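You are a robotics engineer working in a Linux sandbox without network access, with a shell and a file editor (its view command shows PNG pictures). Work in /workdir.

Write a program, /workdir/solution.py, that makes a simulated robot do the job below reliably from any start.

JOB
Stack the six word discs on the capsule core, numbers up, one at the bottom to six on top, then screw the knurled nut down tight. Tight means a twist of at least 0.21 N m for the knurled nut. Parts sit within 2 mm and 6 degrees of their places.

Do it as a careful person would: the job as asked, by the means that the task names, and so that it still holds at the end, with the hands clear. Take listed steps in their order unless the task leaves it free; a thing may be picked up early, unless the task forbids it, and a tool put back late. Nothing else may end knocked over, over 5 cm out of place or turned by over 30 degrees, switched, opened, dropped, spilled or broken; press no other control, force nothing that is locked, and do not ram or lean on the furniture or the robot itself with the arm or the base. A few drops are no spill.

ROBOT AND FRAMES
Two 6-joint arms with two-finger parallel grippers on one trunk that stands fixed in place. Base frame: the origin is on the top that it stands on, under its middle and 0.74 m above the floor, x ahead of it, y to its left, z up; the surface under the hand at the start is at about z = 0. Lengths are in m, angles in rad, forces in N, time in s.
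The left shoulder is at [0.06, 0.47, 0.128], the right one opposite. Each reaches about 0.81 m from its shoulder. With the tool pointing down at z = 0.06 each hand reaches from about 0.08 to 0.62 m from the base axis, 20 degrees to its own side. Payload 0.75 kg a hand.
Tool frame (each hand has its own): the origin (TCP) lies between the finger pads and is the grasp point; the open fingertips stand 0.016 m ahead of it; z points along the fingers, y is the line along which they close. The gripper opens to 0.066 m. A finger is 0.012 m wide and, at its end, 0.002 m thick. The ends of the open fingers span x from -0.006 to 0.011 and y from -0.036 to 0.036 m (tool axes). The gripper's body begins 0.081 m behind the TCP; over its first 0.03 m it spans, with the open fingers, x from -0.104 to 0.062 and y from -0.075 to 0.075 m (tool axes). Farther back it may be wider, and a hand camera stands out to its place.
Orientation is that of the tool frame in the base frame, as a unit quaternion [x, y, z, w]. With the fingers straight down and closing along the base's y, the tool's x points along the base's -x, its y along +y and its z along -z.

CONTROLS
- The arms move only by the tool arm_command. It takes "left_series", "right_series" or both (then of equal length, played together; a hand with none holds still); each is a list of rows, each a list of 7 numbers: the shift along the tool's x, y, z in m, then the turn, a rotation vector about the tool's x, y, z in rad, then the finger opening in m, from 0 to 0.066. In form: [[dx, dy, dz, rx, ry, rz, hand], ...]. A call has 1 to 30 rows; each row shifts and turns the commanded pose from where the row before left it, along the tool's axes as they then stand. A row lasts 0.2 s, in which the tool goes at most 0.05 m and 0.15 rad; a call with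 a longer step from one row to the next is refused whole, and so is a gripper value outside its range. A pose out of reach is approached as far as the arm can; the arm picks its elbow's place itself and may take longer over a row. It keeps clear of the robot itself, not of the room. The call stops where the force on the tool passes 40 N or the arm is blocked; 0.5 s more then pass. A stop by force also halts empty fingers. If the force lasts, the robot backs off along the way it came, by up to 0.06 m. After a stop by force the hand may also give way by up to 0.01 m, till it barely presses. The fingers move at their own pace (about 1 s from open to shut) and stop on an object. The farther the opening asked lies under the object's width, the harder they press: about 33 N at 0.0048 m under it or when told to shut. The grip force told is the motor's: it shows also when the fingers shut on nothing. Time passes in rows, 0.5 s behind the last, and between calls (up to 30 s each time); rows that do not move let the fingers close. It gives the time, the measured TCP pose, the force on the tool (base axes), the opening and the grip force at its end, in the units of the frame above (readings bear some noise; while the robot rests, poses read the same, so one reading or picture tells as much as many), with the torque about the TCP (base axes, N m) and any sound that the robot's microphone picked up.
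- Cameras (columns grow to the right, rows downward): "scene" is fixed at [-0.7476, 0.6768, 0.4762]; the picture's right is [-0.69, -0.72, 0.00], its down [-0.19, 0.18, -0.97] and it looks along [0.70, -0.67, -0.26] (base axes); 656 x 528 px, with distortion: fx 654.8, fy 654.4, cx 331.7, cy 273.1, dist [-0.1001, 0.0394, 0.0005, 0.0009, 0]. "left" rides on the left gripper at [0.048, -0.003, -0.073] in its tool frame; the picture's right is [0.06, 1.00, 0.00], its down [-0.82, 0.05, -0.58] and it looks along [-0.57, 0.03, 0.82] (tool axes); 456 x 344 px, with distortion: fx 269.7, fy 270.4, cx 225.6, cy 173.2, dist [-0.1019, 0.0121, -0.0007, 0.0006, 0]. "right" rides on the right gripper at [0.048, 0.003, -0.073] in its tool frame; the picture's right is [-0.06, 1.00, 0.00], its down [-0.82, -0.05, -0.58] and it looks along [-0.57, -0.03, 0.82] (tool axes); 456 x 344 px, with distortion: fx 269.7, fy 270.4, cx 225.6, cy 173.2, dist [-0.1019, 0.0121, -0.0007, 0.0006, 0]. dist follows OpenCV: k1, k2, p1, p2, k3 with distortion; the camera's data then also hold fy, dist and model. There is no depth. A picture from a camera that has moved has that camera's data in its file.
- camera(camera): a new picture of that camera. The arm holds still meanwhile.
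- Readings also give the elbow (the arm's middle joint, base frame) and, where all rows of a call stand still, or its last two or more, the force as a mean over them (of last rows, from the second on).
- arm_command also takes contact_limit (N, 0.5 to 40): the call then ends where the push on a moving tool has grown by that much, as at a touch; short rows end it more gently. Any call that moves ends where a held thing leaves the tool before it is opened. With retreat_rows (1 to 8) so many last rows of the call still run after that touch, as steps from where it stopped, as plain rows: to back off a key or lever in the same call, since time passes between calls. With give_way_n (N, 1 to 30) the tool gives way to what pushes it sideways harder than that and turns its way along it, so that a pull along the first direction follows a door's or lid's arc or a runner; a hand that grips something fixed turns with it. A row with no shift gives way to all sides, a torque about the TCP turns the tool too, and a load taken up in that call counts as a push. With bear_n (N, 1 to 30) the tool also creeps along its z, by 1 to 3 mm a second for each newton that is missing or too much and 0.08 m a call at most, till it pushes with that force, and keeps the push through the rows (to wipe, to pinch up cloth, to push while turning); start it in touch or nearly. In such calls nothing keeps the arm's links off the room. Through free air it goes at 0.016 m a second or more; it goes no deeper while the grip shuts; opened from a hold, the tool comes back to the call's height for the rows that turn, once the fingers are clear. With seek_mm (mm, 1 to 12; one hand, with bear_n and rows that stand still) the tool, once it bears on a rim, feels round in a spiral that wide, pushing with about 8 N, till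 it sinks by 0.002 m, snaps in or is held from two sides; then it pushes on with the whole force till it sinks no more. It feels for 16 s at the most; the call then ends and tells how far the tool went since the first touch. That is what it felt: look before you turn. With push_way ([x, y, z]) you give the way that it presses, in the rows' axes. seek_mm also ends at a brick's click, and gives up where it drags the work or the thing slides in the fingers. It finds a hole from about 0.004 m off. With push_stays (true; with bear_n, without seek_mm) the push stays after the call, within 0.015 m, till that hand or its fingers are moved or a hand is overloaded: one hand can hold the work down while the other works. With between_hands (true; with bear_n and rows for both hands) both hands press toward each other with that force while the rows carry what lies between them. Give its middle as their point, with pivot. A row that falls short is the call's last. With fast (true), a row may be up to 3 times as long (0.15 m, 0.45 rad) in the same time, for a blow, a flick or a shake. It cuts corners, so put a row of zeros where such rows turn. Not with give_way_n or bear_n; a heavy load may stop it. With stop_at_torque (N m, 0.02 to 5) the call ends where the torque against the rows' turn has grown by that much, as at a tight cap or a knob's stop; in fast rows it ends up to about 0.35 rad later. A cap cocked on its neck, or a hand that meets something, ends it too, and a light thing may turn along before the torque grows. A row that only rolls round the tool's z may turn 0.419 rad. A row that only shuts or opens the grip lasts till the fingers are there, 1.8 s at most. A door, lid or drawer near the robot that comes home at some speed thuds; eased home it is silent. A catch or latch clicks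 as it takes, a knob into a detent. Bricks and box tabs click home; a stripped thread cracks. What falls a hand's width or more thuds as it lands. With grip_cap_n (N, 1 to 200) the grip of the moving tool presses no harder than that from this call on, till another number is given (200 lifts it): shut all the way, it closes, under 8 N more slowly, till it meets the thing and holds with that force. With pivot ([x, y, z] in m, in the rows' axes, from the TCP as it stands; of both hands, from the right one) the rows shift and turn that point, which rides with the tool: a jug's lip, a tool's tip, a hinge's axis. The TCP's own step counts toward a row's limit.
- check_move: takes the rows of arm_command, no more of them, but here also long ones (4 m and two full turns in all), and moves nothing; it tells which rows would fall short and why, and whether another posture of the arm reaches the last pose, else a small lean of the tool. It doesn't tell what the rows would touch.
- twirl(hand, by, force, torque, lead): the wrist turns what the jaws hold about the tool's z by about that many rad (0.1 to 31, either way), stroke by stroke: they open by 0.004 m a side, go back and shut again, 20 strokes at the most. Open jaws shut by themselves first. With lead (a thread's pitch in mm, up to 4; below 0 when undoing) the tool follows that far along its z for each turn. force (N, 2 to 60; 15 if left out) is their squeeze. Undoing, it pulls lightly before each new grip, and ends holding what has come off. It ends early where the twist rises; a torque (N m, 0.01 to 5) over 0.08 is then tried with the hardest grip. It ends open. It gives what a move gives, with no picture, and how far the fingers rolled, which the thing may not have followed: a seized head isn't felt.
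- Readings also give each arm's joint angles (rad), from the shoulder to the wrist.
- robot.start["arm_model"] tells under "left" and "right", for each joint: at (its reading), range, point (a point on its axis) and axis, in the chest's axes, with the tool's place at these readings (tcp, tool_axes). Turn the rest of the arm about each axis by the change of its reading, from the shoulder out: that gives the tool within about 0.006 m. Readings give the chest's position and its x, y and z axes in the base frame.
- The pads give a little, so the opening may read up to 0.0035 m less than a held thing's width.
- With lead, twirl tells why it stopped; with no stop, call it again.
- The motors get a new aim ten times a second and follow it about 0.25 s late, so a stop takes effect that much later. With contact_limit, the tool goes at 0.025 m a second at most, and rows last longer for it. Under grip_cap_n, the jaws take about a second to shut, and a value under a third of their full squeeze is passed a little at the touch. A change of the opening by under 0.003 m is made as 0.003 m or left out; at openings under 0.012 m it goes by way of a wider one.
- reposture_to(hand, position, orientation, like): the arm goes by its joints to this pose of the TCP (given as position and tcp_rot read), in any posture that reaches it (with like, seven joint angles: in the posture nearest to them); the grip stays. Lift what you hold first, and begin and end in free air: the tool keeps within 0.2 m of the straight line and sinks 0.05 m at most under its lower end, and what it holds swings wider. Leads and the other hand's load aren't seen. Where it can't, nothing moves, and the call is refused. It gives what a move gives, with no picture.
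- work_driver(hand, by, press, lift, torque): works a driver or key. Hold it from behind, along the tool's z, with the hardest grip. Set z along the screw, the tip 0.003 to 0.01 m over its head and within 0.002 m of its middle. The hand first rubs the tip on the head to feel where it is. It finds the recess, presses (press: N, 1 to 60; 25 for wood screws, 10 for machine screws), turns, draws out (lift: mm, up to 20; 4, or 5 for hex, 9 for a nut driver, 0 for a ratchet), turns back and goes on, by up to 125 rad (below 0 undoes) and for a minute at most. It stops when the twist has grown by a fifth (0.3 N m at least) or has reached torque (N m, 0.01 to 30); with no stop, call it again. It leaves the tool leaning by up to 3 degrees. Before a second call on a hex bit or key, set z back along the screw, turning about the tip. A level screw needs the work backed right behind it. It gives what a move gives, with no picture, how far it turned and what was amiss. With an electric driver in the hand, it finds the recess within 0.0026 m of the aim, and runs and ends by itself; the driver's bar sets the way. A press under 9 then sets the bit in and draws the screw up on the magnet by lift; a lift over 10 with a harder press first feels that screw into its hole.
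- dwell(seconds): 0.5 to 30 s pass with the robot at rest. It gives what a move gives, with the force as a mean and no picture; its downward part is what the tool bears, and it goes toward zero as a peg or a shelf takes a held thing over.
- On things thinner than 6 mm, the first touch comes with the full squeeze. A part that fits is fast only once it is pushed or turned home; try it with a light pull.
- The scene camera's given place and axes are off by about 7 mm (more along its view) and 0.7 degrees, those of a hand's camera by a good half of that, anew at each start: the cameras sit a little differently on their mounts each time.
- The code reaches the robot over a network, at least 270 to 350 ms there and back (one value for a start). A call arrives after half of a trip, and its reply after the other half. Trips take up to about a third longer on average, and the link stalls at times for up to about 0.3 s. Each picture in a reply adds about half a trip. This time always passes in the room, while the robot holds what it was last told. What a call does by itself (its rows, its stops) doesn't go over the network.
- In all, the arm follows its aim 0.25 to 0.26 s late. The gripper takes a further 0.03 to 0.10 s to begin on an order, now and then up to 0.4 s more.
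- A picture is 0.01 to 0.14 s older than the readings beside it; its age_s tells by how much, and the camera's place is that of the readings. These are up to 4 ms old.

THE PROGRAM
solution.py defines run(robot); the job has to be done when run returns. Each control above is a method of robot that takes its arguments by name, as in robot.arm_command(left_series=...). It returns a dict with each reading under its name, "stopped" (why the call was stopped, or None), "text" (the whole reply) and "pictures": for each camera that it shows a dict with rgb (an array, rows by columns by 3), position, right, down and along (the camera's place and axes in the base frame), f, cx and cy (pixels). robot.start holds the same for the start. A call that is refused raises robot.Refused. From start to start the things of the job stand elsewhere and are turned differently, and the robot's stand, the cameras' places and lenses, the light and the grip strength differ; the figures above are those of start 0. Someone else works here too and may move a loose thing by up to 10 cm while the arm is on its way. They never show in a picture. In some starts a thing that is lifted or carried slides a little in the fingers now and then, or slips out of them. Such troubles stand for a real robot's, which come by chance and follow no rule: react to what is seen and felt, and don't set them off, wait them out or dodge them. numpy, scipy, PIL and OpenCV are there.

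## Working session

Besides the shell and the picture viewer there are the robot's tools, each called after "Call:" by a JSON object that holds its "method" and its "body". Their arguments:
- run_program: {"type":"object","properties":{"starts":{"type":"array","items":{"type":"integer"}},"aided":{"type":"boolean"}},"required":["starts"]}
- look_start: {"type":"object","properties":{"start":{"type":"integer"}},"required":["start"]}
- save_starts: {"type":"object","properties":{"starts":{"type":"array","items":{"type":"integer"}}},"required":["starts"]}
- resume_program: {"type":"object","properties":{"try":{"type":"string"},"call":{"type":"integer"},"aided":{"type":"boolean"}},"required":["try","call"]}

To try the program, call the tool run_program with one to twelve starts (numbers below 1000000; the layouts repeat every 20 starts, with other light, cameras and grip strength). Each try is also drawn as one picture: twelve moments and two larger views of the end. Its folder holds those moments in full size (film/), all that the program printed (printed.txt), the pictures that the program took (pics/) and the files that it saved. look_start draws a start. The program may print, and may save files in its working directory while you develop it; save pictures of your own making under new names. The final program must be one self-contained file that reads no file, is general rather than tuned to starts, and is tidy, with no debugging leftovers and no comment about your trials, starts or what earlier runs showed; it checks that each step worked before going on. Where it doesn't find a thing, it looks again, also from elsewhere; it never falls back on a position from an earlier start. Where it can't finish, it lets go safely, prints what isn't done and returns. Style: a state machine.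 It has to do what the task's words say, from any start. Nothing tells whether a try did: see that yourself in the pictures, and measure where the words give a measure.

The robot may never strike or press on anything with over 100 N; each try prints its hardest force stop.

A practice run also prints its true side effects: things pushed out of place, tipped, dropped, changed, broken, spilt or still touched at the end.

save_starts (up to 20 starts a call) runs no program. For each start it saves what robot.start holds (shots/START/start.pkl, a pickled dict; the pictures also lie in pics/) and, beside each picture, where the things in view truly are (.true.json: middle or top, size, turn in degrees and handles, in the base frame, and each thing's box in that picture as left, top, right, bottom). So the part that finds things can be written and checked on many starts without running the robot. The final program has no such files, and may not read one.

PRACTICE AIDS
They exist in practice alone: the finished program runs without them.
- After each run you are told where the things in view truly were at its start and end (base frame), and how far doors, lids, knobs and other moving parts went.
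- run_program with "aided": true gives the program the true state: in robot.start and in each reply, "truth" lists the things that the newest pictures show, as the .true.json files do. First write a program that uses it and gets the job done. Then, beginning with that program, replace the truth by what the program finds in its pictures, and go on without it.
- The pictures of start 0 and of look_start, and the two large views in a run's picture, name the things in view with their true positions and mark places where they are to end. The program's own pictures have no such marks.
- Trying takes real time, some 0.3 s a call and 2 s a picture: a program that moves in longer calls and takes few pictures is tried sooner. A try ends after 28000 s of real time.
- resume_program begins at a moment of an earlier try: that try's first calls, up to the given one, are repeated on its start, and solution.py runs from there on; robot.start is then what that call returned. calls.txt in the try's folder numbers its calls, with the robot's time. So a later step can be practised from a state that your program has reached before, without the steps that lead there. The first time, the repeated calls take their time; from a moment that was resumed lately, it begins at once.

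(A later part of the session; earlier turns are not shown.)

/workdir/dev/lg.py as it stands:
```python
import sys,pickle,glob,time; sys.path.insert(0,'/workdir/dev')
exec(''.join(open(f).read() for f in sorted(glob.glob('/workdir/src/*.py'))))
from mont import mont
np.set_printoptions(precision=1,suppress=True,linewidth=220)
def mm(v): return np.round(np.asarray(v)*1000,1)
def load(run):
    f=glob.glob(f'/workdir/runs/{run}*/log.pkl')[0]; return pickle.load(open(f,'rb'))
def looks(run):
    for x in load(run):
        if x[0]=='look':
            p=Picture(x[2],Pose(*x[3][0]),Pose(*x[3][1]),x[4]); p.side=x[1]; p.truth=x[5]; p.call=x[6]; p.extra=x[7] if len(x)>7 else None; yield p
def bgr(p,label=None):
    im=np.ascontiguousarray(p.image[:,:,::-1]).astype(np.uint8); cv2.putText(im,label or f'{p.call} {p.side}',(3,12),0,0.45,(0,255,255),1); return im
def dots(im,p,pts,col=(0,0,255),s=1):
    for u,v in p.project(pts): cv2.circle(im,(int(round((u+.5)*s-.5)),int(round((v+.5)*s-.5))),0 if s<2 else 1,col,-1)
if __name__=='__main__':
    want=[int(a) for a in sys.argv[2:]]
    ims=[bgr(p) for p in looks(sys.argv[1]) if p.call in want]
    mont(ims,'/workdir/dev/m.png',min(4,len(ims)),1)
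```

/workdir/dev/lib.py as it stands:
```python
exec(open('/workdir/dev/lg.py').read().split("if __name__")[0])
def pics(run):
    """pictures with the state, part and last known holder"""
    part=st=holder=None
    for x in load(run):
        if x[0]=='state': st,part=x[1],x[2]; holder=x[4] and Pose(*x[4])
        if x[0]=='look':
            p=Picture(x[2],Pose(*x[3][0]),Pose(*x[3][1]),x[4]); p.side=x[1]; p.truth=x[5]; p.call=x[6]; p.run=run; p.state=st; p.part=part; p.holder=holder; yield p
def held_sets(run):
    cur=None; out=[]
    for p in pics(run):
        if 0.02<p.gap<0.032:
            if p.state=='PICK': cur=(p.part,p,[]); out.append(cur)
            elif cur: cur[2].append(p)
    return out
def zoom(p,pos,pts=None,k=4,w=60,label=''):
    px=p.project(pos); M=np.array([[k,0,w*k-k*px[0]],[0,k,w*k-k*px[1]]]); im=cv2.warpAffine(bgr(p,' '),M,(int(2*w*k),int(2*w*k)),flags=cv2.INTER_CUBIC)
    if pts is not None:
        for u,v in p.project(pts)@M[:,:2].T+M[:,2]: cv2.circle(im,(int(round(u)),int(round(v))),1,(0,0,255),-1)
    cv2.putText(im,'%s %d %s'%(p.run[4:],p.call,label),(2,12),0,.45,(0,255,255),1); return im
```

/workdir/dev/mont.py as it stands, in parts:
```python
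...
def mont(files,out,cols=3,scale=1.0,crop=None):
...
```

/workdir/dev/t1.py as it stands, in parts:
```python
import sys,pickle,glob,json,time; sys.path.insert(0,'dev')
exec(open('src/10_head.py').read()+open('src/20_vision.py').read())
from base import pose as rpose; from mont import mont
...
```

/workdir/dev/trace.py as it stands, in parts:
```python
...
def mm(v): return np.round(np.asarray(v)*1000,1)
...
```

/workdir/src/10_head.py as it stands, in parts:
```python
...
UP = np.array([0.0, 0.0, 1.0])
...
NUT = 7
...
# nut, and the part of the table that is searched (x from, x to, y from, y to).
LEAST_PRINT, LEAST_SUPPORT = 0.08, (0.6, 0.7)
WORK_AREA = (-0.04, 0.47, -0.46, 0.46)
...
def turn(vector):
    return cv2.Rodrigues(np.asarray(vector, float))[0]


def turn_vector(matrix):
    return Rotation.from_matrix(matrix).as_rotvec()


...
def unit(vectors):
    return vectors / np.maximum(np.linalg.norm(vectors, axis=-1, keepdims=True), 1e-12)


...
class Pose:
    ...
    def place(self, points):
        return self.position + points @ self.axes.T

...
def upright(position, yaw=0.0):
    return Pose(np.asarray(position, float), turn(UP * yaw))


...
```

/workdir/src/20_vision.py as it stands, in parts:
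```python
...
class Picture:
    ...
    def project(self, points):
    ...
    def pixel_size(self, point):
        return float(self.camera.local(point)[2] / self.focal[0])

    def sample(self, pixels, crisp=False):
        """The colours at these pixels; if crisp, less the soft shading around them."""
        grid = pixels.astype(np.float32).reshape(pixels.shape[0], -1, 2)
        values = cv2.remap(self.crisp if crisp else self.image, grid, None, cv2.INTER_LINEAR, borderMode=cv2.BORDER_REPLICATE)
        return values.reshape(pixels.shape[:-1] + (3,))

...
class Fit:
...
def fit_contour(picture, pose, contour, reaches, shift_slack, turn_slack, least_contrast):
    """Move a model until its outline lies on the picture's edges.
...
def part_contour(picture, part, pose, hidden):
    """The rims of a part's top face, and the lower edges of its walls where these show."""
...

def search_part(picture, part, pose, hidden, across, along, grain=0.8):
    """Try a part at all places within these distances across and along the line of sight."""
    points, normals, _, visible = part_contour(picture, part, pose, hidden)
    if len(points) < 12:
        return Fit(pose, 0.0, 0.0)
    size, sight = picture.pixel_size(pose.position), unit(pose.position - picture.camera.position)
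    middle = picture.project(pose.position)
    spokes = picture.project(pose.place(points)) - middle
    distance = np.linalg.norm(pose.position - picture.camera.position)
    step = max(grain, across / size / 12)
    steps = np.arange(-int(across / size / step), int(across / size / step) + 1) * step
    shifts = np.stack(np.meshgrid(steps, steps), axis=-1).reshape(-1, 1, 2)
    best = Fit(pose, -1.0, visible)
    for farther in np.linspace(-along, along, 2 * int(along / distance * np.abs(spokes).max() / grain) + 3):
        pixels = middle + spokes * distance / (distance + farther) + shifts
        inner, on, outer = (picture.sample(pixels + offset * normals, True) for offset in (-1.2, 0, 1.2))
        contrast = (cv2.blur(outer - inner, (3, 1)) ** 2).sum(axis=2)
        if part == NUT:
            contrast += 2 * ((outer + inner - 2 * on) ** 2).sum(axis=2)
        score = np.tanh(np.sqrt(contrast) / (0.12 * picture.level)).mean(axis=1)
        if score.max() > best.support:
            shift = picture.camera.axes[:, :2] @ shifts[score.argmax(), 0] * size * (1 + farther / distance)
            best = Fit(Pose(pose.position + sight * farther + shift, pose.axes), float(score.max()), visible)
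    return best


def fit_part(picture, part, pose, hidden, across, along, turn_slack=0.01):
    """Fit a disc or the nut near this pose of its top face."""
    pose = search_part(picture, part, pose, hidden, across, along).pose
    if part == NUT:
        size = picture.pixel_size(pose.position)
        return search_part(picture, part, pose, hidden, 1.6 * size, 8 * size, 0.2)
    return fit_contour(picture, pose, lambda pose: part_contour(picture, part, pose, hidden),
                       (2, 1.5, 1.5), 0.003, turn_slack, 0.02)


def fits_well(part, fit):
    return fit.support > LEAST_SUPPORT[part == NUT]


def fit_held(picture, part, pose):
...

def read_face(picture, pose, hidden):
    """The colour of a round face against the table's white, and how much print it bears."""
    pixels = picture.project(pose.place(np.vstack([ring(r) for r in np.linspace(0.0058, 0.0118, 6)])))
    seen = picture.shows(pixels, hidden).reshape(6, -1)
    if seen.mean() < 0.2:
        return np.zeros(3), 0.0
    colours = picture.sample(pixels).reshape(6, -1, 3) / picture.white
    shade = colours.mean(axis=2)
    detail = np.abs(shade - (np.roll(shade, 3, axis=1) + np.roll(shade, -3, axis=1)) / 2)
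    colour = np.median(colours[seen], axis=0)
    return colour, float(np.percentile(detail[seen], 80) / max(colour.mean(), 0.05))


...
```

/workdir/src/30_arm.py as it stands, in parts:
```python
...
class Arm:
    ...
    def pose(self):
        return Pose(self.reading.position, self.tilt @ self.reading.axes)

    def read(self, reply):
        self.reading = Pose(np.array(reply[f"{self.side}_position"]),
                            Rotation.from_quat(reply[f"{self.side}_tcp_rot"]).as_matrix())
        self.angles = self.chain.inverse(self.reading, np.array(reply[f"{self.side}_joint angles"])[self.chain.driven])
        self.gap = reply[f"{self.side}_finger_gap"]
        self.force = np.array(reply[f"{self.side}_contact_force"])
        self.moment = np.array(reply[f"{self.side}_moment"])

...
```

View /workdir/dev/m.png

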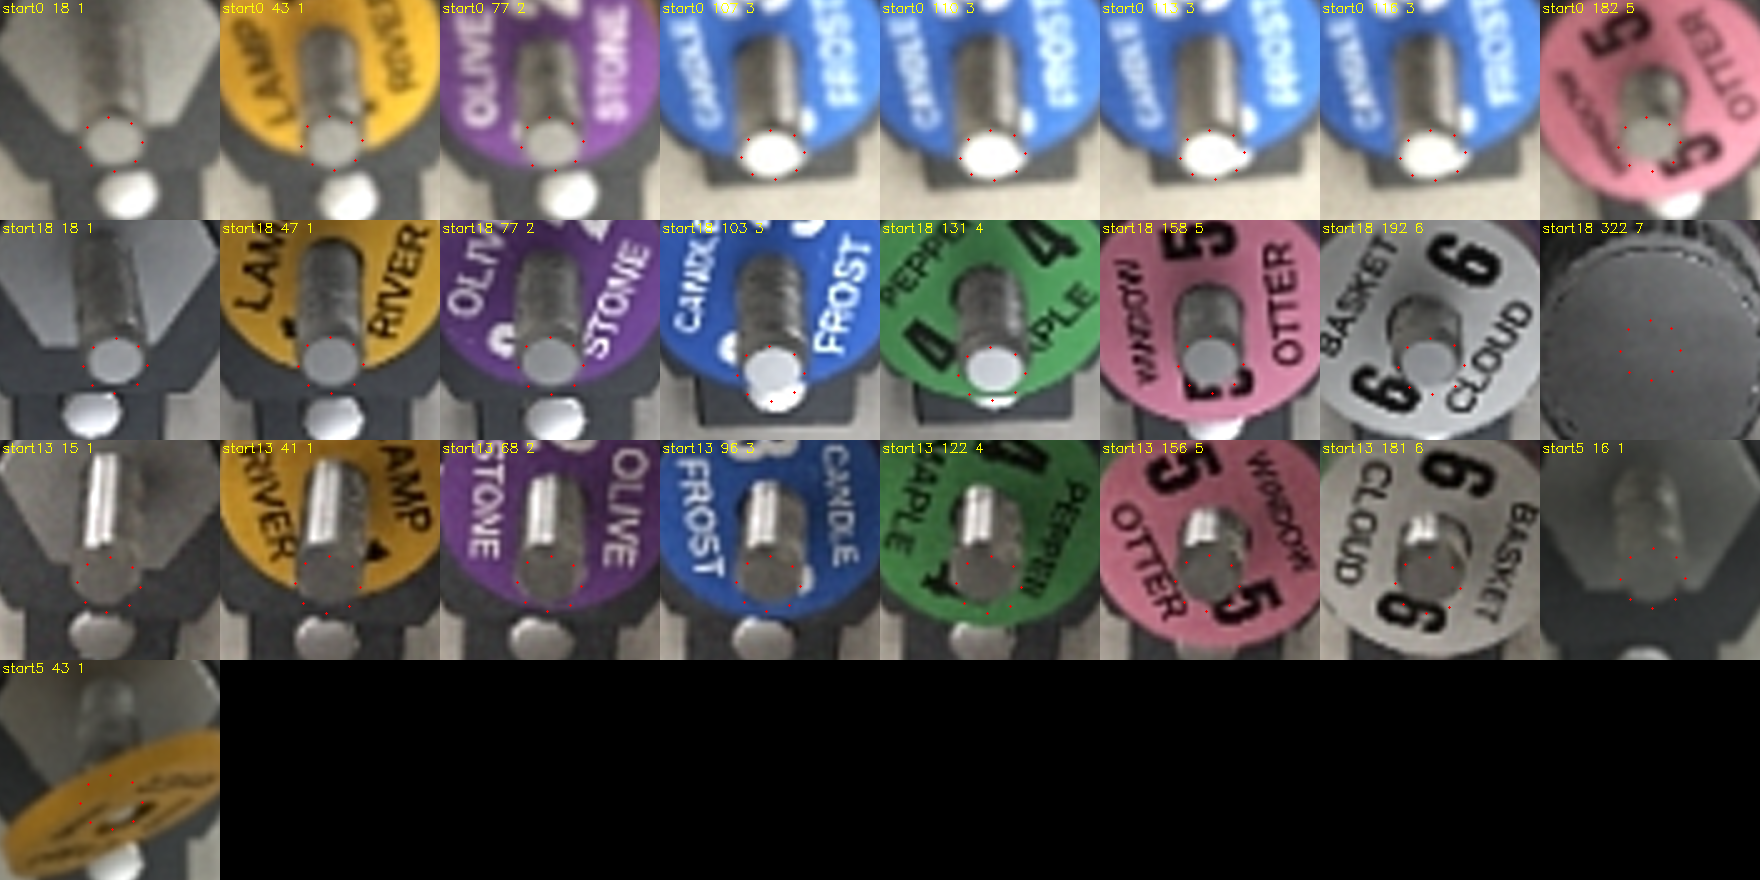

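```bash
cd /workdir; cat dev/lay.py; python dev/lay.py; sed -n '/== FIND_PART part 7/,$p' runs/018_start0/printed.txt | cut -c1-170 | head -90
```

```text
import json,pickle,numpy as np,cv2
ims=[]
for s in range(20):
    d=pickle.load(open(f'shots/{s}/start.pkl','rb'))
    t=json.load(open(f'shots/{s}/pics/000_scene.true.json'))['things']
    print('---',s,'L',d['left_position'],'R',d['right_position'],'cam',d['pictures']['scene']['position'],d['pictures']['scene']['f'],d['pictures']['scene']['rgb'].shape, d['pictures']['left']['f'], d['pictures']['left']['rgb'].shape)
    for x in t:
        if x['name']!='word disc': print('   ',x['name'],x['centre'],x['yaw'],x['size'],x.get('box'))
    print('    discs',[(x['centre'][:2],x['yaw'],x['tilt']) for x in t if x['name']=='word disc'])
    ims.append(cv2.resize(d['pictures']['scene']['rgb'][:,:,::-1],(656,528)))
for k in range(0,20,4):
    cv2.imwrite(f'dev/sc{k}.png',np.vstack([np.hstack(ims[k:k+2]),np.hstack(ims[k+2:k+4])]))
--- 0 L [0.3402, 0.0917, 0.2204] R [0.297, -0.1904, 0.2549] cam [-0.7476  0.6768  0.4762] 654.8 (528, 656, 3) 269.7 (344, 456, 3)
    knurled nut [0.052, -0.247, 0.007] 82.0 [0.028, 0.028, 0.014] [384, 335, 398, 346]
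    capsule leaflet [0.381, -0.201, 0.133] -85.0 [0.42, 0.193, 0.265] [169, 188, 359, 349]
    capsule core [0.185, -0.15, 0.028] -90.0 [0.027, 0.031, 0.04] [302, 318, 312, 331]
    disc stand [0.161, 0.086, 0.01] -92.0 [0.176, 0.112, 0.02] [161, 353, 279, 402]
    discs [([0.131, 0.087], -76.0, 0), ([0.189, 0.025], -94.0, 0), ([0.134, 0.147], -85.0, 0), ([0.194, 0.145], -112.0, 0), ([0.129, 0.027], -67.0, 0), ([0.191, 0.085], -103.0, 0)]
--- 1 L [0.4114, 0.3461, 0.2217] R [0.3484, -0.0582, 0.22] cam [-0.505   0.5103  0.3451] 618.1 (528, 656, 3) 269.7 (344, 456, 3)
    knurled nut [0.269, -0.144, 0.007] 97.0 [0.028, 0.028, 0.014] [412, 352, 428, 364]
    capsule core [0.285, -0.05, 0.028] -90.0 [0.027, 0.031, 0.04] [360, 340, 378, 361]
    capsule leaflet [0.519, -0.158, 0.133] -82.0 [0.42, 0.193, 0.265] [233, 191, 450, 358]
    disc stand [0.249, 0.17, 0.01] -101.0 [0.176, 0.112, 0.02] [187, 377, 327, 428]
    discs [([0.22, 0.175], -85.0, 0), ([0.267, 0.105], -103.0, 0), ([0.231, 0.234], -94.0, 0), ([0.29, 0.223], -121.0, 0), ([0.208, 0.117], -76.0, 0), ([0.279, 0.164], -112.0, 0)]
--- 2 L [0.3126, 0.3833, 0.3007] R [0.2889, 0.0003, 0.2198] cam [-0.3412 -0.5083  1.0192] 654.8 (528, 656, 3) 269.7 (344, 456, 3)
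    knurled nut [0.141, -0.074, 0.007] 158.0 [0.028, 0.028, 0.014] [415, 413, 431, 431]
    capsule leaflet [0.376, 0.049, 0.133] -94.0 [0.42, 0.193, 0.265] [377, 158, 606, 422]
    capsule core [0.185, 0.0, 0.028] -90.0 [0.027, 0.031, 0.04] [408, 369, 424, 386]
    disc stand [0.139, 0.187, 0.01] -92.0 [0.176, 0.112, 0.02] [292, 294, 387, 375]
    discs [([0.109, 0.188], -76.0, 0), ([0.167, 0.126], -94.0, 0), ([0.111, 0.248], -85.0, 0), ([0.171, 0.246], -112.0, 0), ([0.107, 0.128], -67.0, 0), ([0.169, 0.186], -103.0, 0)]
--- 3 L [0.3818, 0.4038, 0.2682] R [0.3958, -0.471, 0.2034] cam [-0.0973  0.7852  0.5367] 597.3 (528, 656, 3) 269.7 (344, 456, 3)
    knurled nut [0.231, -0.139, 0.007] -151.0 [0.028, 0.028, 0.014] [392, 270, 406, 284]
    boxed capsule kit [0.523, -0.417, 0.066] -89.0 [0.11, 0.07, 0.044] None
    boxed capsule kit [0.527, -0.42, 0.022] -90.0 [0.11, 0.07, 0.044] None
    boxed capsule kit [0.532, -0.543, 0.022] -88.0 [0.11, 0.07, 0.044] None
    disc stand [0.255, 0.247, 0.01] -72.0 [0.176, 0.112, 0.02] [216, 352, 313, 448]
    capsule leaflet [0.464, 0.116, 0.133] -86.0 [0.42, 0.193, 0.265] [62, 145, 317, 405]
    discs [([0.227, 0.238], -56.0, 0), ([0.302, 0.199], -74.0, 0), ([0.208, 0.295], -65.0, 0), ([0.265, 0.314], -92.0, 0), ([0.245, 0.181], -47.0, 0), ([0.284, 0.256], -83.0, 0)]
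--- 4 L [0.3254, 0.1354, 0.2519] R [0.366, -0.1999, 0.2214] cam [-0.1635  0.5708  0.407 ] 631.5 (528, 656, 3) 269.7 (344, 456, 3)
    knurled nut [0.253, -0.286, 0.007] -116.0 [0.028, 0.028, 0.014] [363, 300, 381, 314]
    capsule core [0.285, -0.1, 0.028] -90.0 [0.027, 0.031, 0.04] [283, 320, 303, 344]
    capsule leaflet [0.508, -0.033, 0.133] -87.0 [0.42, 0.193, 0.265] [28, 139, 273, 422]
    disc stand [0.25, 0.107, 0.01] -88.0 [0.176, 0.112, 0.02] [128, 384, 302, 489]
    discs [([0.22, 0.106], -72.0, 0), ([0.281, 0.048], -90.0, 0), ([0.218, 0.166], -81.0, 0), ([0.278, 0.168], -108.0, 0), ([0.221, 0.046], -63.0, 0), ([0.28, 0.108], -99.0, 0)]
--- 5 L [0.2872, 0.0213, 0.2195] R [0.2903, -0.3007, 0.3102] cam [-0.2634  0.4298  0.4857] 654.8 (528, 656, 3) 269.7 (344, 456, 3)
    knurled nut [0.372, -0.236, 0.007] 162.0 [0.028, 0.028, 0.014] [291, 298, 308, 313]
    disc stand [0.234, -0.007, 0.01] -60.0 [0.176, 0.112, 0.02] [183, 362, 314, 461]
    capsule core [0.285, -0.15, 0.028] -90.0 [0.027, 0.031, 0.04] [292, 318, 313, 343]
    capsule leaflet [0.525, -0.24, 0.133] -97.0 [0.42, 0.193, 0.265] [89, 109, 361, 344]
    discs [([0.208, -0.022], -44.0, 0), ([0.29, -0.045], -62.0, 0), ([0.179, 0.03], -53.0, 0), ([0.231, 0.06], -80.0, 0), ([0.238, -0.074], -35.0, 0), ([0.26, 0.008], -71.0, 0)]
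--- 6 L [0.3172, 0.1547, 0.2447] R [0.3377, -0.1009, 0.2205] cam [-0.2986  0.5798  0.432 ] 652.9 (528, 656, 3) 269.7 (344, 456, 3)
    knurled nut [0.19, -0.129, 0.007] 6.0 [0.028, 0.028, 0.014] [379, 354, 398, 370]
    capsule core [0.285, -0.05, 0.028] -90.0 [0.027, 0.031, 0.04] [293, 336, 313, 360]
    capsule leaflet [0.46, 0.062, 0.133] -87.0 [0.42, 0.193, 0.265] [24, 160, 304, 444]
    disc stand [0.223, 0.091, 0.01] -114.0 [0.176, 0.112, 0.02] [184, 382, 347, 462]
    discs [([0.196, 0.103], -98.0, 0), ([0.226, 0.024], -116.0, 0), ([0.221, 0.158], -107.0, 0), ([0.276, 0.133], -134.0, 0), ([0.171, 0.049], -89.0, 0), ([0.251, 0.079], -125.0, 0)]
--- 7 L [0.3307, 0.1212, 0.221] R [0.3226, -0.1413, 0.2206] cam [-0.2322  0.6169  0.3663] 654.8 (528, 656, 3) 269.7 (344, 456, 3)
    knurled nut [0.238, -0.355, 0.007] -22.0 [0.028, 0.028, 0.014] [428, 304, 445, 317]
    capsule core [0.235, -0.1, 0.028] -90.0 [0.027, 0.031, 0.04] [347, 331, 367, 355]
    disc stand [0.227, 0.12, 0.01] -83.0 [0.176, 0.112, 0.02] [166, 385, 335, 477]
    capsule leaflet [0.484, -0.015, 0.133] -100.0 [0.42, 0.193, 0.265] [84, 157, 332, 409]
    discs [([0.197, 0.117], -67.0, 0), ([0.264, 0.064], -85.0, 0), ([0.19, 0.176], -76.0, 0), ([0.25, 0.184], -103.0, 0), ([0.204, 0.057], -58.0, 0), ([0.257, 0.124], -94.0, 0)]
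--- 8 L [0.3969, 0.252, 0.2211] R [0.3481, -0.0594, 0.2195] cam [-0.2319  0.6462  0.4313] 654.8 (528, 656, 3) 269.7 (344, 456, 3)
    knurled nut [0.287, -0.267, 0.007] 88.0 [0.028, 0.028, 0.014] [387, 288, 403, 301]
    capsule leaflet [0.446, 0.008, 0.133] -98.0 [0.42, 0.193, 0.265] [109, 148, 352, 408]
    capsule core [0.235, -0.05, 0.028] -90.0 [0.027, 0.031, 0.04] [341, 324, 360, 348]
    disc stand [0.211, 0.169, 0.01] -109.0 [0.176, 0.112, 0.02] [174, 389, 354, 487]
    discs [([0.183, 0.178], -93.0, 0), ([0.22, 0.102], -111.0, 0), ([0.202, 0.235], -102.0, 0), ([0.258, 0.216], -129.0, 0), ([0.163, 0.121], -84.0, 0), ([0.239, 0.159], -120.0, 0)]
--- 9 L [0.2954, 0.1946, 0.296] R [0.2855, -0.0419, 0.2616] cam [-0.2287  0.6344  0.4642] 654.8 (528, 656, 3) 269.7 (344, 456, 3)
    knurled nut [0.258, -0.238, 0.007] -11.0 [0.028, 0.028, 0.014] [374, 296, 391, 309]
    capsule core [0.335, -0.05, 0.028] -90.0 [0.027, 0.031, 0.04] [269, 308, 287, 331]
    disc stand [0.24, 0.157, 0.01] -113.0 [0.176, 0.112, 0.02] [151, 377, 318, 469]
    capsule leaflet [0.561, -0.092, 0.133] -87.0 [0.42, 0.193, 0.265] [85, 127, 305, 358]
    discs [([0.213, 0.169], -97.0, 0), ([0.244, 0.09], -115.0, 0), ([0.236, 0.224], -106.0, 0), ([0.291, 0.2], -133.0, 0), ([0.189, 0.114], -88.0, 0), ([0.268, 0.145], -124.0, 0)]
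--- 10 L [0.3374, 0.1027, 0.2513] R [0.3206, -0.1472, 0.2478] cam [-0.2156  0.6506  0.3231] 654.8 (528, 656, 3) 269.7 (344, 456, 3)
    knurled nut [0.241, -0.335, 0.007] -27.0 [0.028, 0.028, 0.014] [363, 318, 379, 331]
    capsule leaflet [0.429, -0.099, 0.133] -99.0 [0.42, 0.193, 0.265] [83, 171, 327, 404]
    capsule core [0.235, -0.05, 0.028] -90.0 [0.027, 0.031, 0.04] [275, 346, 296, 371]
    disc stand [0.178, 0.117, 0.01] -74.0 [0.176, 0.112, 0.02] [166, 396, 316, 482]
    discs [([0.149, 0.109], -58.0, 0), ([0.223, 0.067], -76.0, 0), ([0.133, 0.166], -67.0, 0), ([0.19, 0.183], -94.0, 0), ([0.166, 0.051], -49.0, 0), ([0.207, 0.125], -85.0, 0)]
--- 11 L [0.3027, 0.1827, 0.2942] R [0.3303, -0.1219, 0.2211] cam [-0.5159  0.7913  0.5748] 654.8 (528, 656, 3) 269.7 (344, 456, 3)
    knurled nut [0.355, -0.138, 0.007] 91.0 [0.028, 0.028, 0.014] [315, 308, 328, 318]
    capsule core [0.335, -0.05, 0.028] -90.0 [0.027, 0.031, 0.04] [292, 310, 306, 327]
    capsule leaflet [0.542, -0.071, 0.133] -78.0 [0.42, 0.193, 0.265] [149, 165, 326, 349]
    disc stand [0.239, 0.092, 0.01] -110.0 [0.176, 0.112, 0.02] [222, 348, 340, 401]
    discs [([0.211, 0.102], -94.0, 0), ([0.247, 0.025], -112.0, 0), ([0.232, 0.159], -103.0, 0), ([0.288, 0.138], -130.0, 0), ([0.19, 0.046], -85.0, 0), ([0.267, 0.082], -121.0, 0)]
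--- 12 L [0.3642, 0.2038, 0.2216] R [0.3356, -0.1094, 0.2204] cam [-0.3344  0.616   0.3392] 654.8 (528, 656, 3) 269.7 (344, 456, 3)
    knurled nut [0.193, -0.114, 0.007] 125.0 [0.028, 0.028, 0.014] [383, 360, 402, 375]
    capsule core [0.285, -0.1, 0.028] -90.0 [0.027, 0.031, 0.04] [329, 331, 348, 352]
    capsule leaflet [0.492, 0.011, 0.133] -97.0 [0.42, 0.193, 0.265] [53, 177, 333, 403]
    disc stand [0.184, 0.096, 0.01] -109.0 [0.176, 0.112, 0.02] [214, 387, 382, 456]
    discs [([0.155, 0.106], -93.0, 0), ([0.192, 0.03], -111.0, 0), ([0.175, 0.163], -102.0, 0), ([0.232, 0.143], -129.0, 0), ([0.135, 0.05], -84.0, 0), ([0.212, 0.087], -120.0, 0)]
--- 13 L [0.3215, 0.2678, 0.2992] R [0.2891, 0.0036, 0.2196] cam [-0.234   0.6808  0.5113] 654.8 (528, 656, 3) 269.7 (344, 456, 3)
    knurled nut [0.173, -0.083, 0.007] -179.0 [0.028, 0.028, 0.014] [331, 326, 349, 343]
    capsule core [0.285, 0.05, 0.028] -90.0 [0.027, 0.031, 0.04] [219, 331, 239, 356]
    capsule leaflet [0.476, -0.021, 0.133] -87.0 [0.42, 0.193, 0.265] [23, 124, 275, 391]
    disc stand [0.174, 0.132, 0.01] -88.0 [0.176, 0.112, 0.02] [184, 370, 331, 469]
    discs [([0.144, 0.131], -72.0, 0), ([0.206, 0.073], -90.0, 0), ([0.142, 0.191], -81.0, 0), ([0.202, 0.193], -108.0, 0), ([0.146, 0.071], -63.0, 0), ([0.204, 0.133], -99.0, 0)]
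--- 14 L [0.3382, 0.2453, 0.2221] R [0.2882, -0.0181, 0.2195] cam [-0.4751  0.5089  0.4626] 544.2 (528, 656, 3) 269.7 (344, 456, 3)
    knurled nut [0.072, -0.201, 0.007] 11.0 [0.028, 0.028, 0.014] [405, 323, 421, 336]
    capsule core [0.235, 0.0, 0.028] -90.0 [0.027, 0.031, 0.04] [264, 314, 281, 334]
    capsule leaflet [0.429, 0.072, 0.133] -85.0 [0.42, 0.193, 0.265] [42, 168, 293, 378]
    disc stand [0.138, 0.138, 0.01] -72.0 [0.176, 0.112, 0.02] [173, 356, 301, 433]
    discs [([0.11, 0.128], -56.0, 0), ([0.185, 0.089], -74.0, 0), ([0.091, 0.186], -65.0, 0), ([0.148, 0.204], -92.0, 0), ([0.128, 0.071], -47.0, 0), ([0.167, 0.147], -83.0, 0)]
--- 15 L [0.3119, 0.1669, 0.283] R [0.3316, -0.1211, 0.2456] cam [-0.2119  0.6656  0.4797] 646.9 (528, 656, 3) 269.7 (344, 456, 3)
    knurled nut [0.234, -0.331, 0.007] -26.0 [0.028, 0.028, 0.014] [330, 264, 345, 276]
    capsule leaflet [0.411, -0.169, 0.133] -100.0 [0.42, 0.193, 0.265] [70, 116, 322, 355]
    capsule core [0.185, -0.1, 0.028] -90.0 [0.027, 0.031, 0.04] [295, 304, 313, 327]
    disc stand [0.16, 0.153, 0.01] -122.0 [0.176, 0.112, 0.02] [140, 382, 315, 484]
    discs [([0.134, 0.168], -106.0, 0), ([0.154, 0.086], -124.0, 0), ([0.166, 0.22], -115.0, 0), ([0.217, 0.188], -142.0, 0), ([0.103, 0.117], -97.0, 0), ([0.186, 0.137], -133.0, 0)]
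--- 16 L [0.3196, 0.1497, 0.278] R [0.3376, -0.1011, 0.2207] cam [-0.3081 -0.6118  0.4532] 561.8 (528, 656, 3) 269.7 (344, 456, 3)
    knurled nut [0.33, -0.16, 0.007] -115.0 [0.028, 0.028, 0.014] [473, 385, 492, 403]
    capsule core [0.285, -0.05, 0.028] -90.0 [0.027, 0.031, 0.04] [401, 352, 420, 373]
    capsule leaflet [0.519, -0.08, 0.133] -94.0 [0.42, 0.193, 0.265] [399, 184, 666, 403]
    disc stand [0.16, 0.111, 0.01] -86.0 [0.176, 0.112, 0.02] [243, 338, 350, 396]
    discs [([0.13, 0.109], -70.0, 0), ([0.194, 0.053], -88.0, 0), ([0.126, 0.168], -79.0, 0), ([0.186, 0.173], -106.0, 0), ([0.134, 0.049], -61.0, 0), ([0.19, 0.113], -97.0, 0)]
--- 17 L [0.3417, 0.0873, 0.2522] R [0.3122, -0.1645, 0.2219] cam [-0.3236  0.4611  0.4848] 614.4 (528, 656, 3) 269.7 (344, 456, 3)
    knurled nut [0.22, -0.28, 0.007] 87.0 [0.028, 0.028, 0.014] [365, 280, 381, 296]
    capsule leaflet [0.415, 0.0, 0.133] -75.0 [0.42, 0.193, 0.265] [-12, 115, 283, 417]
    capsule core [0.185, -0.1, 0.028] -90.0 [0.027, 0.031, 0.04] [306, 315, 327, 339]
    disc stand [0.148, 0.099, 0.01] -75.0 [0.176, 0.112, 0.02] [142, 370, 305, 493]
    discs [([0.119, 0.091], -59.0, 0), ([0.193, 0.049], -77.0, 0), ([0.103, 0.149], -68.0, 0), ([0.161, 0.165], -95.0, 0), ([0.135, 0.033], -50.0, 0), ([0.177, 0.107], -86.0, 0)]
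--- 18 L [0.3267, 0.1319, 0.221] R [0.3119, -0.1661, 0.2888] cam [-0.1733  0.596   0.3006] 654.8 (528, 656, 3) 269.7 (344, 456, 3)
    knurled nut [0.222, -0.153, 0.007] -108.0 [0.028, 0.028, 0.014] [353, 348, 374, 364]
    disc stand [0.249, 0.043, 0.01] -109.0 [0.176, 0.112, 0.02] [168, 370, 352, 447]
    capsule core [0.335, -0.15, 0.028] -90.0 [0.027, 0.031, 0.04] [284, 315, 303, 338]
    capsule leaflet [0.571, -0.2, 0.133] -102.0 [0.42, 0.193, 0.265] [51, 155, 321, 361]
    discs [([0.221, 0.053], -93.0, 0), ([0.258, -0.023], -111.0, 0), ([0.24, 0.11], -102.0, 0), ([0.297, 0.09], -129.0, 0), ([0.202, -0.004], -84.0, 0), ([0.278, 0.034], -120.0, 0)]
--- 19 L [0.3685, 0.1961, 0.221] R [0.3246, -0.1366, 0.2213] cam [-0.287  -0.5716  0.4936] 625.2 (528, 656, 3) 269.7 (344, 456, 3)
    knurled nut [0.305, -0.142, 0.007] 78.0 [0.028, 0.028, 0.014] [448, 398, 470, 418]
    capsule core [0.335, -0.05, 0.028] -90.0 [0.027, 0.031, 0.04] [413, 348, 434, 372]
    capsule leaflet [0.512, -0.065, 0.133] -89.0 [0.42, 0.193, 0.265] [370, 158, 615, 423]
    disc stand [0.224, 0.08, 0.01] -98.0 [0.176, 0.112, 0.02] [251, 337, 374, 408]
    discs [([0.194, 0.084], -82.0, 0), ([0.244, 0.016], -100.0, 0), ([0.203, 0.143], -91.0, 0), ([0.262, 0.134], -118.0, 0), ([0.185, 0.025], -73.0, 0), ([0.253, 0.075], -109.0, 0)]
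== FIND_PART part 7 [234] t 344.6 cpu 20
   [235] r -> [ 171.6 -143.4  170. ] err [-1.5 -0.2 -1.2] [-0.4  0.   0.1] F [-1.5 -5.2 -2.6] gap 66.1
   [236] note 3[360 -75 -25]
   [237] r -> [171.6 -73.4 170. ] err [ 2.  -0.3 -0.1] [0.  0.3 0. ] F [-1.2 -7.3 -2.2] gap 66.1
   [238] note 7[ 183 -109  -15]
   [238] arm right lean 0.00 target [ 183.1 -109.1  -15.3]
== PICK part 7 [238] t 349.8 cpu 22
   [239] r -> [ 183.1 -107.6   75. ] err [0.5 1.4 2.6] [ 0.3  0.2 -0.4] F [0.2 0.7 3. ] gap 47.9
   [240] note 
PICK, the knurled nut: it does not show where it was seen before
== RECOVER part 7 [240] t 353.4 cpu 22
   [241] grip 66 gap 66.1 force 0.0 at [ 183.  -106.4   76.4]
== INSPECT part 7 [241] t 355.8 cpu 22
   [242] r -> [ 180.7 -173.7  110. ] err [ 2.3 -0.   0.2] [ 0.2 -0.5  0. ] F [ 2.1  6.3 -0.8] gap 66.1
   [243] holder s0.76 v1.00 [ 180.8 -143.1    0.8] ax [-0.2 -0. ] tilt [-0.7  0.7  0. ]
   [243] nut s0.94 v1.00 marks 0.240 in holder None  disc [ 185 -149   38] y-108 t0 | nut [  52 -247    7] y82 t0 | core [ 185 -150   28] y-90 t0
   [243] note 
   [243] inspected s0.65 v1.00 top [ 12.  168.3   1.3] 0.05324668437242508
== FIND_PART part 7 [243] t 357.8 cpu 23
   [244] r -> [ 183.6 -141.2  170. ] err [-2.7 -0.9 -1.1] [-0.3  0.1  0.5] F [-2.9 -5.3 -2.3] gap 66.1
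   [245] note 
   [246] r -> [183.6 -71.2 170. ] err [ 0.   0.6 -0.7] [-0.1  0.2 -0.1] F [-2.3 -6.4 -2.7] gap 66.1
   [247] note 
   [248] r -> [220. -30. 200.] err [-0.3  0.2 -0.3] [-0.1  0.1 -0.1] F [-2.6 -8.7 -4.1] gap 66.1
   [249] note 
   [250] r -> [ 220. -120.  200.] err [-0.4  0.8  1.6] [ 0.5 -0.   0.3] F [3.  7.8 2.8] gap 66.1
   [251] note 7[ 179 -108  -15]
   [252] r -> [ 220. -210.  200.] err [ 0.  -0.3 -0.6] [ 0.3 -0.  -0.1] F [2.8 5.7 2.3] gap 66.1
   [253] note 
   [254] r -> [ 220. -300.  200.] err [-0.3  0.2  0.1] [-0.1  0.3  0. ] F [3.  3.9 2.1] gap 66.1
   [255] note 7[  52 -251   15]
   [256] r -> [ 160.  -285.7  170. ] err [ 1.  -0.7  0.9] [ 0.  -0.7  0.1] F [1.6 3.8 2.4] gap 66.1
   [257] note 7[  50 -247   17]
   [258] r -> [ 160.  -215.7  170. ] err [-1.4 -0.9 -1.8] [-0.6  0.2 -0.1] F [-1.8 -5.6 -1.7] gap 66.1
   [259] note 7[  56 -247   27] 7[113 -29  45]
   [259] arm right lean 0.00 target [  56.2 -246.6   27.3]
== PICK part 7 [259] t 382.5 cpu 28
   [260] r -> [  56.2 -245.1   75. ] err [1.9 2.  1.1] [ 0.4 -0.3  0.1] F [0.2 0.8 2.9] gap 47.9
   [261] note 7[  46 -241   17]
   [261] recognised [  45.8 -241.1   17.1] ax [0. 0.]
   [262] r -> [  45.8 -239.6   39.1] err [1.4 0.3 0.1] [-0.1 -0.6  0.3] F [0.8 1.2 2.9] gap 47.9
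PICK, the knurled nut: it does not show under the fingers
== RECOVER part 7 [263] t 389.3 cpu 29
   [264] grip 66 gap 66.1 force 0.0 at [  47.  -240.2   38.3]
== FIND_PART part 7 [264] t 391.2 cpu 29
   [265] r -> [ 160.  -274.3  170. ] err [-2.4 -1.1  0. ] [0.4 0.7 0.2] F [ 0.2 -0.6 -2.4] gap 66.1
   [266] note 7[  52 -248   19]
   [267] r -> [ 160.  -204.3  170. ] err [ 0.9  0.8 -1.5] [-0.2 -0.3  0.2] F [-2.7 -5.3 -0.8] gap 66.1
   [268] note 
   [268] arm right lean 0.00 target [  51.6 -247.6   19.1]
== PICK part 7 [268] t 397.1 cpu 30
   [269] r -> [  51.6 -246.1   75. ] err [1.1 2.1 1.6] [ 0.2 -0.5 -0.5] F [0.5 0.2 3.9] gap 47.9
   [270] note 7[  45 -240   15]
   [270] recognised [  45.2 -239.7   14.8] ax [0. 0.]
   [271] r -> [  45.2 -238.2   36.8] err [-0.6  0.7  0.1] [0.1 0.5 0. ] F [-0.3  1.2  3.5] gap 47.9
PICK, the knurled nut: it does not show under the fingers
== RECOVER part 7 [272] t 403.7 cpu 31
   [273] grip 66 gap 66.1 force 0.1 at [  44.3 -238.3   35.8]
== FIND_PART part 7 [273] t 405.6 cpu 31
   [274] r -> [ 160.  -272.5  170. ] err [-2.5 -1.7 -0.8] [0.2 0.5 0. ] F [ 0.2  0.  -3.4] gap 66.1
   [275] note 7[  52 -249   23]
   [276] r -> [ 160.  -202.5  170. ] err [0.1 1.3 0. ] [-0.1 -0.3  0.2] F [-0.7 -4.9 -1.8] gap 66.1
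   [277] note 
   [277] arm right lean 0.00 target [  52.  -248.6   22.6]
== PICK part 7 [277] t 411.4 cpu 32
   [278] r -> [  52.  -247.1   75. ] err [1.  0.6 0.1] [-0.1 -0.4  0.1] F [-0.2  1.1  2.7] gap 47.9
   [279] note 7[  45 -240   14]
   [279] recognised [  45.4 -239.8   14.3] ax [0. 0.]
   [280] r -> [  45.4 -238.3   36.3] err [-1.  -0.2  1.4] [ 0.   0.6 -0.5] F [0.1 1.8 3. ] gap 47.9
PICK, the knurled nut: it does not show under the fingers
== RECOVER part 7 [281] t 418.3 cpu 32
   [282] grip 66 gap 66.1 force 0.1 at [  44.5 -239.6   35.9]
== FIND_PART part 7 [282] t 420.1 cpu 32
   [283] r -> [ 160.  -273.5  170. ] err [-2.4  0.1 -0.7] [0.3 0.4 0.5] F [ 0.   0.7 -4.2] gap 66.1
   [284] note 7[  52 -249   20]
   [285] r -> [ 160.  -203.5  170. ] err [ 2.1 -0.3 -0.3] [-0.4 -0.1 -0.3] F [-1.5 -4.2 -1.9] gap 66.1
   [286] note 
   [286] arm right lean 0.00 target [  51.5 -248.7   19.6]
== PICK part 7 [286] t 425.9 cpu 33
   [287] r -> [  51.5 -247.2   75. ] err [0.4 0.9 1.3] [ 0.2 -0.2  0. ] F [-0.2  1.2  2.5] gap 47.9
   [288] note 7[  45 -240   15]
   [288] recognised [  45.3 -239.8   14.7] ax [0. 0.]
   [289] r -> [  45.3 -238.3   36.7] err [0.4 0.  0.8] [ 0.2 -0.  -0.1] F [0.8 2.2 3.6] gap 47.9
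PICK, the knurled nut: it does not show under the fingers
== RECOVER part 7 [290] t 432.4 cpu 34
   [291] grip 66 gap 66.1 force 0.1 at [  45.7 -239.1   36.2]
== FIND_PART part 7 [291] t 434.2 cpu 34
   [292] r -> [ 160.  -273.3  170. ] err [-3.4  0.4 -0.1] [0.3 0.5 0.2] F [-0.9 -0.1 -4.4] gap 66.1
   [293] note 7[  49 -246   14]
   [294] r -> [ 160.  -203.3  170. ] err [ 1.2  0.8 -1.8] [-0.1 -0.1  0.3] F [-1.2 -4.6 -1.4] gap 66.1
```

```bash
cd /workdir; python - <<'E'
import re
p='src/20_vision.py'; s=open(p).read()
a=s.index('def search_part'); b=s.index('def read_face')
s=s[:a]+'''def search_part(picture, part, pose, hidden, across, along, grain=0.8):
    """Try a part within these distances across and along the line of sight.

    Gives the best place at each distance from the camera, the best of them first.
    """
    points, normals, _, visible = part_contour(picture, part, pose, hidden)
    if len(points) < 12:
        return [Fit(pose, 0.0, 0.0)]
    size, sight = picture.pixel_size(pose.position), unit(pose.position - picture.camera.position)
    middle = picture.project(pose.position)
    spokes = picture.project(pose.place(points)) - middle
    distance = np.linalg.norm(pose.position - picture.camera.position)
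    step = max(grain, across / size / 12)
    steps = np.arange(-int(across / size / step), int(across / size / step) + 1) * step
    shifts, fits = np.stack(np.meshgrid(steps, steps), axis=-1).reshape(-1, 1, 2), []
    for farther in np.linspace(-along, along, 2 * int(along / distance * np.abs(spokes).max() / grain) + 3):
        pixels = middle + spokes * distance / (distance + farther) + shifts
        inner, on, outer = (picture.sample(pixels + offset * normals, True) for offset in (-1.2, 0, 1.2))
        contrast = (cv2.blur(outer - inner, (3, 1)) ** 2).sum(axis=2)
        if part == NUT:
            contrast += 2 * ((outer + inner - 2 * on) ** 2).sum(axis=2)
        score = np.tanh(np.sqrt(contrast) / (0.12 * picture.level)).mean(axis=1)
        shift = picture.camera.axes[:, :2] @ shifts[score.argmax(), 0] * size * (1 + farther / distance)
        fits.append(Fit(Pose(pose.position + sight * farther + shift, pose.axes), float(score.max()), visible))
    return sorted(fits, key=lambda fit: -fit.support)


def fit_part(picture, part, pose, hidden, across, along, turn_slack=0.01):
    """Fit a disc or the nut near this pose of its top face."""
    guesses = [fit.pose for fit in search_part(picture, part, pose, hidden, across, along)[:3]]
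    if part == NUT:
        size = picture.pixel_size(guesses[0].position)
        return search_part(picture, part, guesses[0], hidden, 1.6 * size, 8 * size, 0.2)[0]
    return max((fit_contour(picture, guess, lambda pose: part_contour(picture, part, pose, hidden),
                            (2, 1.5, 1.5), 0.003, turn_slack, 0.02) for guess in guesses + [pose]),
               key=lambda fit: fit.support)


def fit_held(picture, part, pose, hidden):
    """Fit a part in the fingers, where it may have slid, or swung about the line of the pinch."""
    fit = fit_part(picture, part, pose, hidden, 0.003, 0.003, 0.1)
    if fit.support > CLEAR_SUPPORT:
        return fit
    swung = [fit_part(picture, part, Pose(pose.position, turn(picture.tool.axes[:, 1] * swing) @ pose.axes),
                      hidden, 0.008, 0.01, 0.1) for swing in (0.0, -0.2, 0.2, -0.4, 0.4)]
    return max([fit] + swung, key=lambda fit: fit.support - 0.2 * np.linalg.norm(turn_vector(fit.pose.axes @ pose.axes.T)))


'''+s[b:]
open(p,'w').write(s)
p='src/10_head.py'; s=open(p).read()
s=s.replace("LEAST_PRINT, LEAST_SUPPORT = 0.08, (0.6, 0.7)","LEAST_PRINT, LEAST_SUPPORT, CLEAR_SUPPORT = 0.08, 0.55, 0.75")
open(p,'w').write(s)
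E
cat > dev/n2.py <<'E'
exec(open("/workdir/dev/lib.py").read())
# nut support close up: true place against empty places
ims=[]
for run in sys.argv[1:]:
    for p in pics(run):
        T=[t for t in p.truth or [] if t['name']=='knurled nut']
        if not T or p.part!=NUT: continue
        c=np.array(T[0]['centre'])+UP*.007
        if np.linalg.norm(c-p.tool.position)>.07: continue
        f=fit_part(p,NUT,upright(c),p.fingers,.012,.01)
        e=[fit_part(p,NUT,upright(c+d),p.fingers,.008,.008) for d in([.04,0,0],[-.04,0,0],[0,.04,0],[0,-.04,0])]
        print(run,p.call,p.state,'%.2f'%f.support,mm(f.pose.position-c),' '.join('%.2f/%.1f'%(a.support,a.visible) for a in e))
        if f.support<.8: ims.append(zoom(p,f.pose.position,f.pose.place(part_contour(p,NUT,f.pose,p.fingers)[0][::3]),k=3,w=55,label='%.2f'%f.support))
mont(ims[:15],'/workdir/dev/m.png',5,1)
E
python dev/n2.py 018_start0 018_start13 018_start18 017
```

```text
018_start0 261 PICK 0.75 [-6.1  6.3  2.2] 0.27/0.9 0.27/0.8 0.33/1.0 0.26/0.4
018_start0 263 PICK 0.65 [-6.3  8.7 -0.5] 0.28/0.6 0.31/0.5 0.32/1.0 0.28/0.3
018_start0 270 PICK 0.75 [-6.9  6.4  2.2] 0.27/0.8 0.27/0.8 0.32/1.0 0.28/0.4
018_start0 272 PICK 0.65 [-6.   8.6 -0.2] 0.26/0.6 0.28/0.6 0.31/1.0 0.25/0.3
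018_start0 279 PICK 0.74 [-6.5  7.1  0.7] 0.27/0.8 0.33/0.9 0.30/1.0 0.27/0.5
018_start0 281 PICK 0.66 [-6.1  7.3  0.9] 0.28/0.6 0.30/0.6 0.33/1.0 0.27/0.3
018_start0 288 PICK 0.71 [-6.7  7.3 -0.1] 0.27/0.8 0.27/0.7 0.33/1.0 0.31/0.4
018_start0 290 PICK 0.66 [-5.8  8.4 -0.3] 0.26/0.6 0.29/0.6 0.33/1.0 0.27/0.3
018_start0 297 PICK 0.70 [-6.8  7.8 -0.6] 0.26/0.8 0.24/0.8 0.30/1.0 0.25/0.4
018_start0 329 PICK 0.75 [-6.3  7.   0.7] 0.26/0.9 0.25/0.8 0.31/1.0 0.27/0.4
018_start0 331 PICK 0.69 [-5.9  9.3 -2.1] 0.27/0.6 0.32/0.6 0.34/1.0 0.29/0.3
018_start13 185 PICK 0.87 [ 1.9 -0.1  0.7] 0.46/0.3 0.68/0.2 0.45/0.3 0.48/1.0
018_start13 188 PICK 0.88 [1.9 0.4 0.8] 0.52/0.1 0.59/0.3 0.46/0.3 0.49/1.0
018_start13 190 PICK 0.92 [1.1 0.6 1. ] 0.52/0.1 0.53/0.1 0.45/0.3 0.51/0.7
018_start13 192 ALIGN 0.98 [1.1 0.8 0.2] 0.59/0.1 0.64/0.1 0.61/0.7 0.47/0.7
018_start13 194 ALIGN 0.96 [1.  2.6 2.6] 0.58/0.1 0.51/0.1 0.58/0.4 0.51/0.8
018_start18 194 PICK 0.82 [-2.   6.2 -0.2] 0.26/0.9 0.28/0.9 0.36/1.0 0.28/0.4
018_start18 196 PICK 0.86 [-1.9  5.4  2.8] 0.29/0.5 0.33/0.6 0.37/1.0 0.31/0.3
018_start18 199 PICK 0.88 [-1.5  4.8  3.3] 0.47/0.3 0.44/0.4 0.44/1.0 0.30/0.3
018_start18 201 PICK 0.91 [-1.8  4.6  3.5] 0.32/0.4 0.34/0.4 0.44/0.8 0.30/0.4
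018_start18 203 ALIGN 0.92 [-0.2  4.1 -0.2] 0.35/0.2 0.33/0.3 0.37/0.8 0.42/0.6
018_start18 205 ALIGN 0.93 [-1.   3.2  2.4] 0.31/0.3 0.34/0.3 0.38/0.7 0.41/0.6
018_start18 217 RUN_DOWN 0.92 [-0.2  4.3  2.8] 0.36/0.9 0.36/1.0 0.53/0.8 0.92/0.1
018_start18 224 RUN_DOWN 0.94 [-0.6  4.6  3.4] 0.36/0.9 0.34/1.0 0.50/0.8 0.75/0.1
018_start18 232 RUN_DOWN 0.93 [-0.6  4.2  3.2] 0.37/1.0 0.37/1.0 0.53/0.8 0.90/0.1
018_start18 247 RUN_DOWN 0.93 [-0.1  4.5  3. ] 0.40/0.8 0.37/1.0 0.52/0.8 0.85/0.1
018_start18 257 RUN_DOWN 0.93 [-0.2  4.4  3.5] 0.38/0.9 0.36/1.0 0.53/0.8 0.78/0.1
018_start18 270 RUN_DOWN 0.93 [-0.1  3.8  3.4] 0.37/0.9 0.37/1.0 0.50/0.8 0.85/0.1
018_start18 277 RUN_DOWN 0.93 [-0.5  4.3  2.6] 0.36/1.0 0.37/1.0 0.50/0.8 0.82/0.1
018_start18 284 TIGHTEN 0.89 [-0.5  3.5  1.3] 0.37/1.0 0.31/1.0 0.51/0.8 0.95/0.1
018_start18 303 TIGHTEN 0.92 [-0.7  4.1  1.5] 0.40/0.8 0.37/1.0 0.52/0.8 0.70/0.2
018_start18 320 INSPECT 0.95 [1.1 2.1 0.6] 0.37/1.0 0.42/0.9 0.37/1.0 0.56/1.0
```

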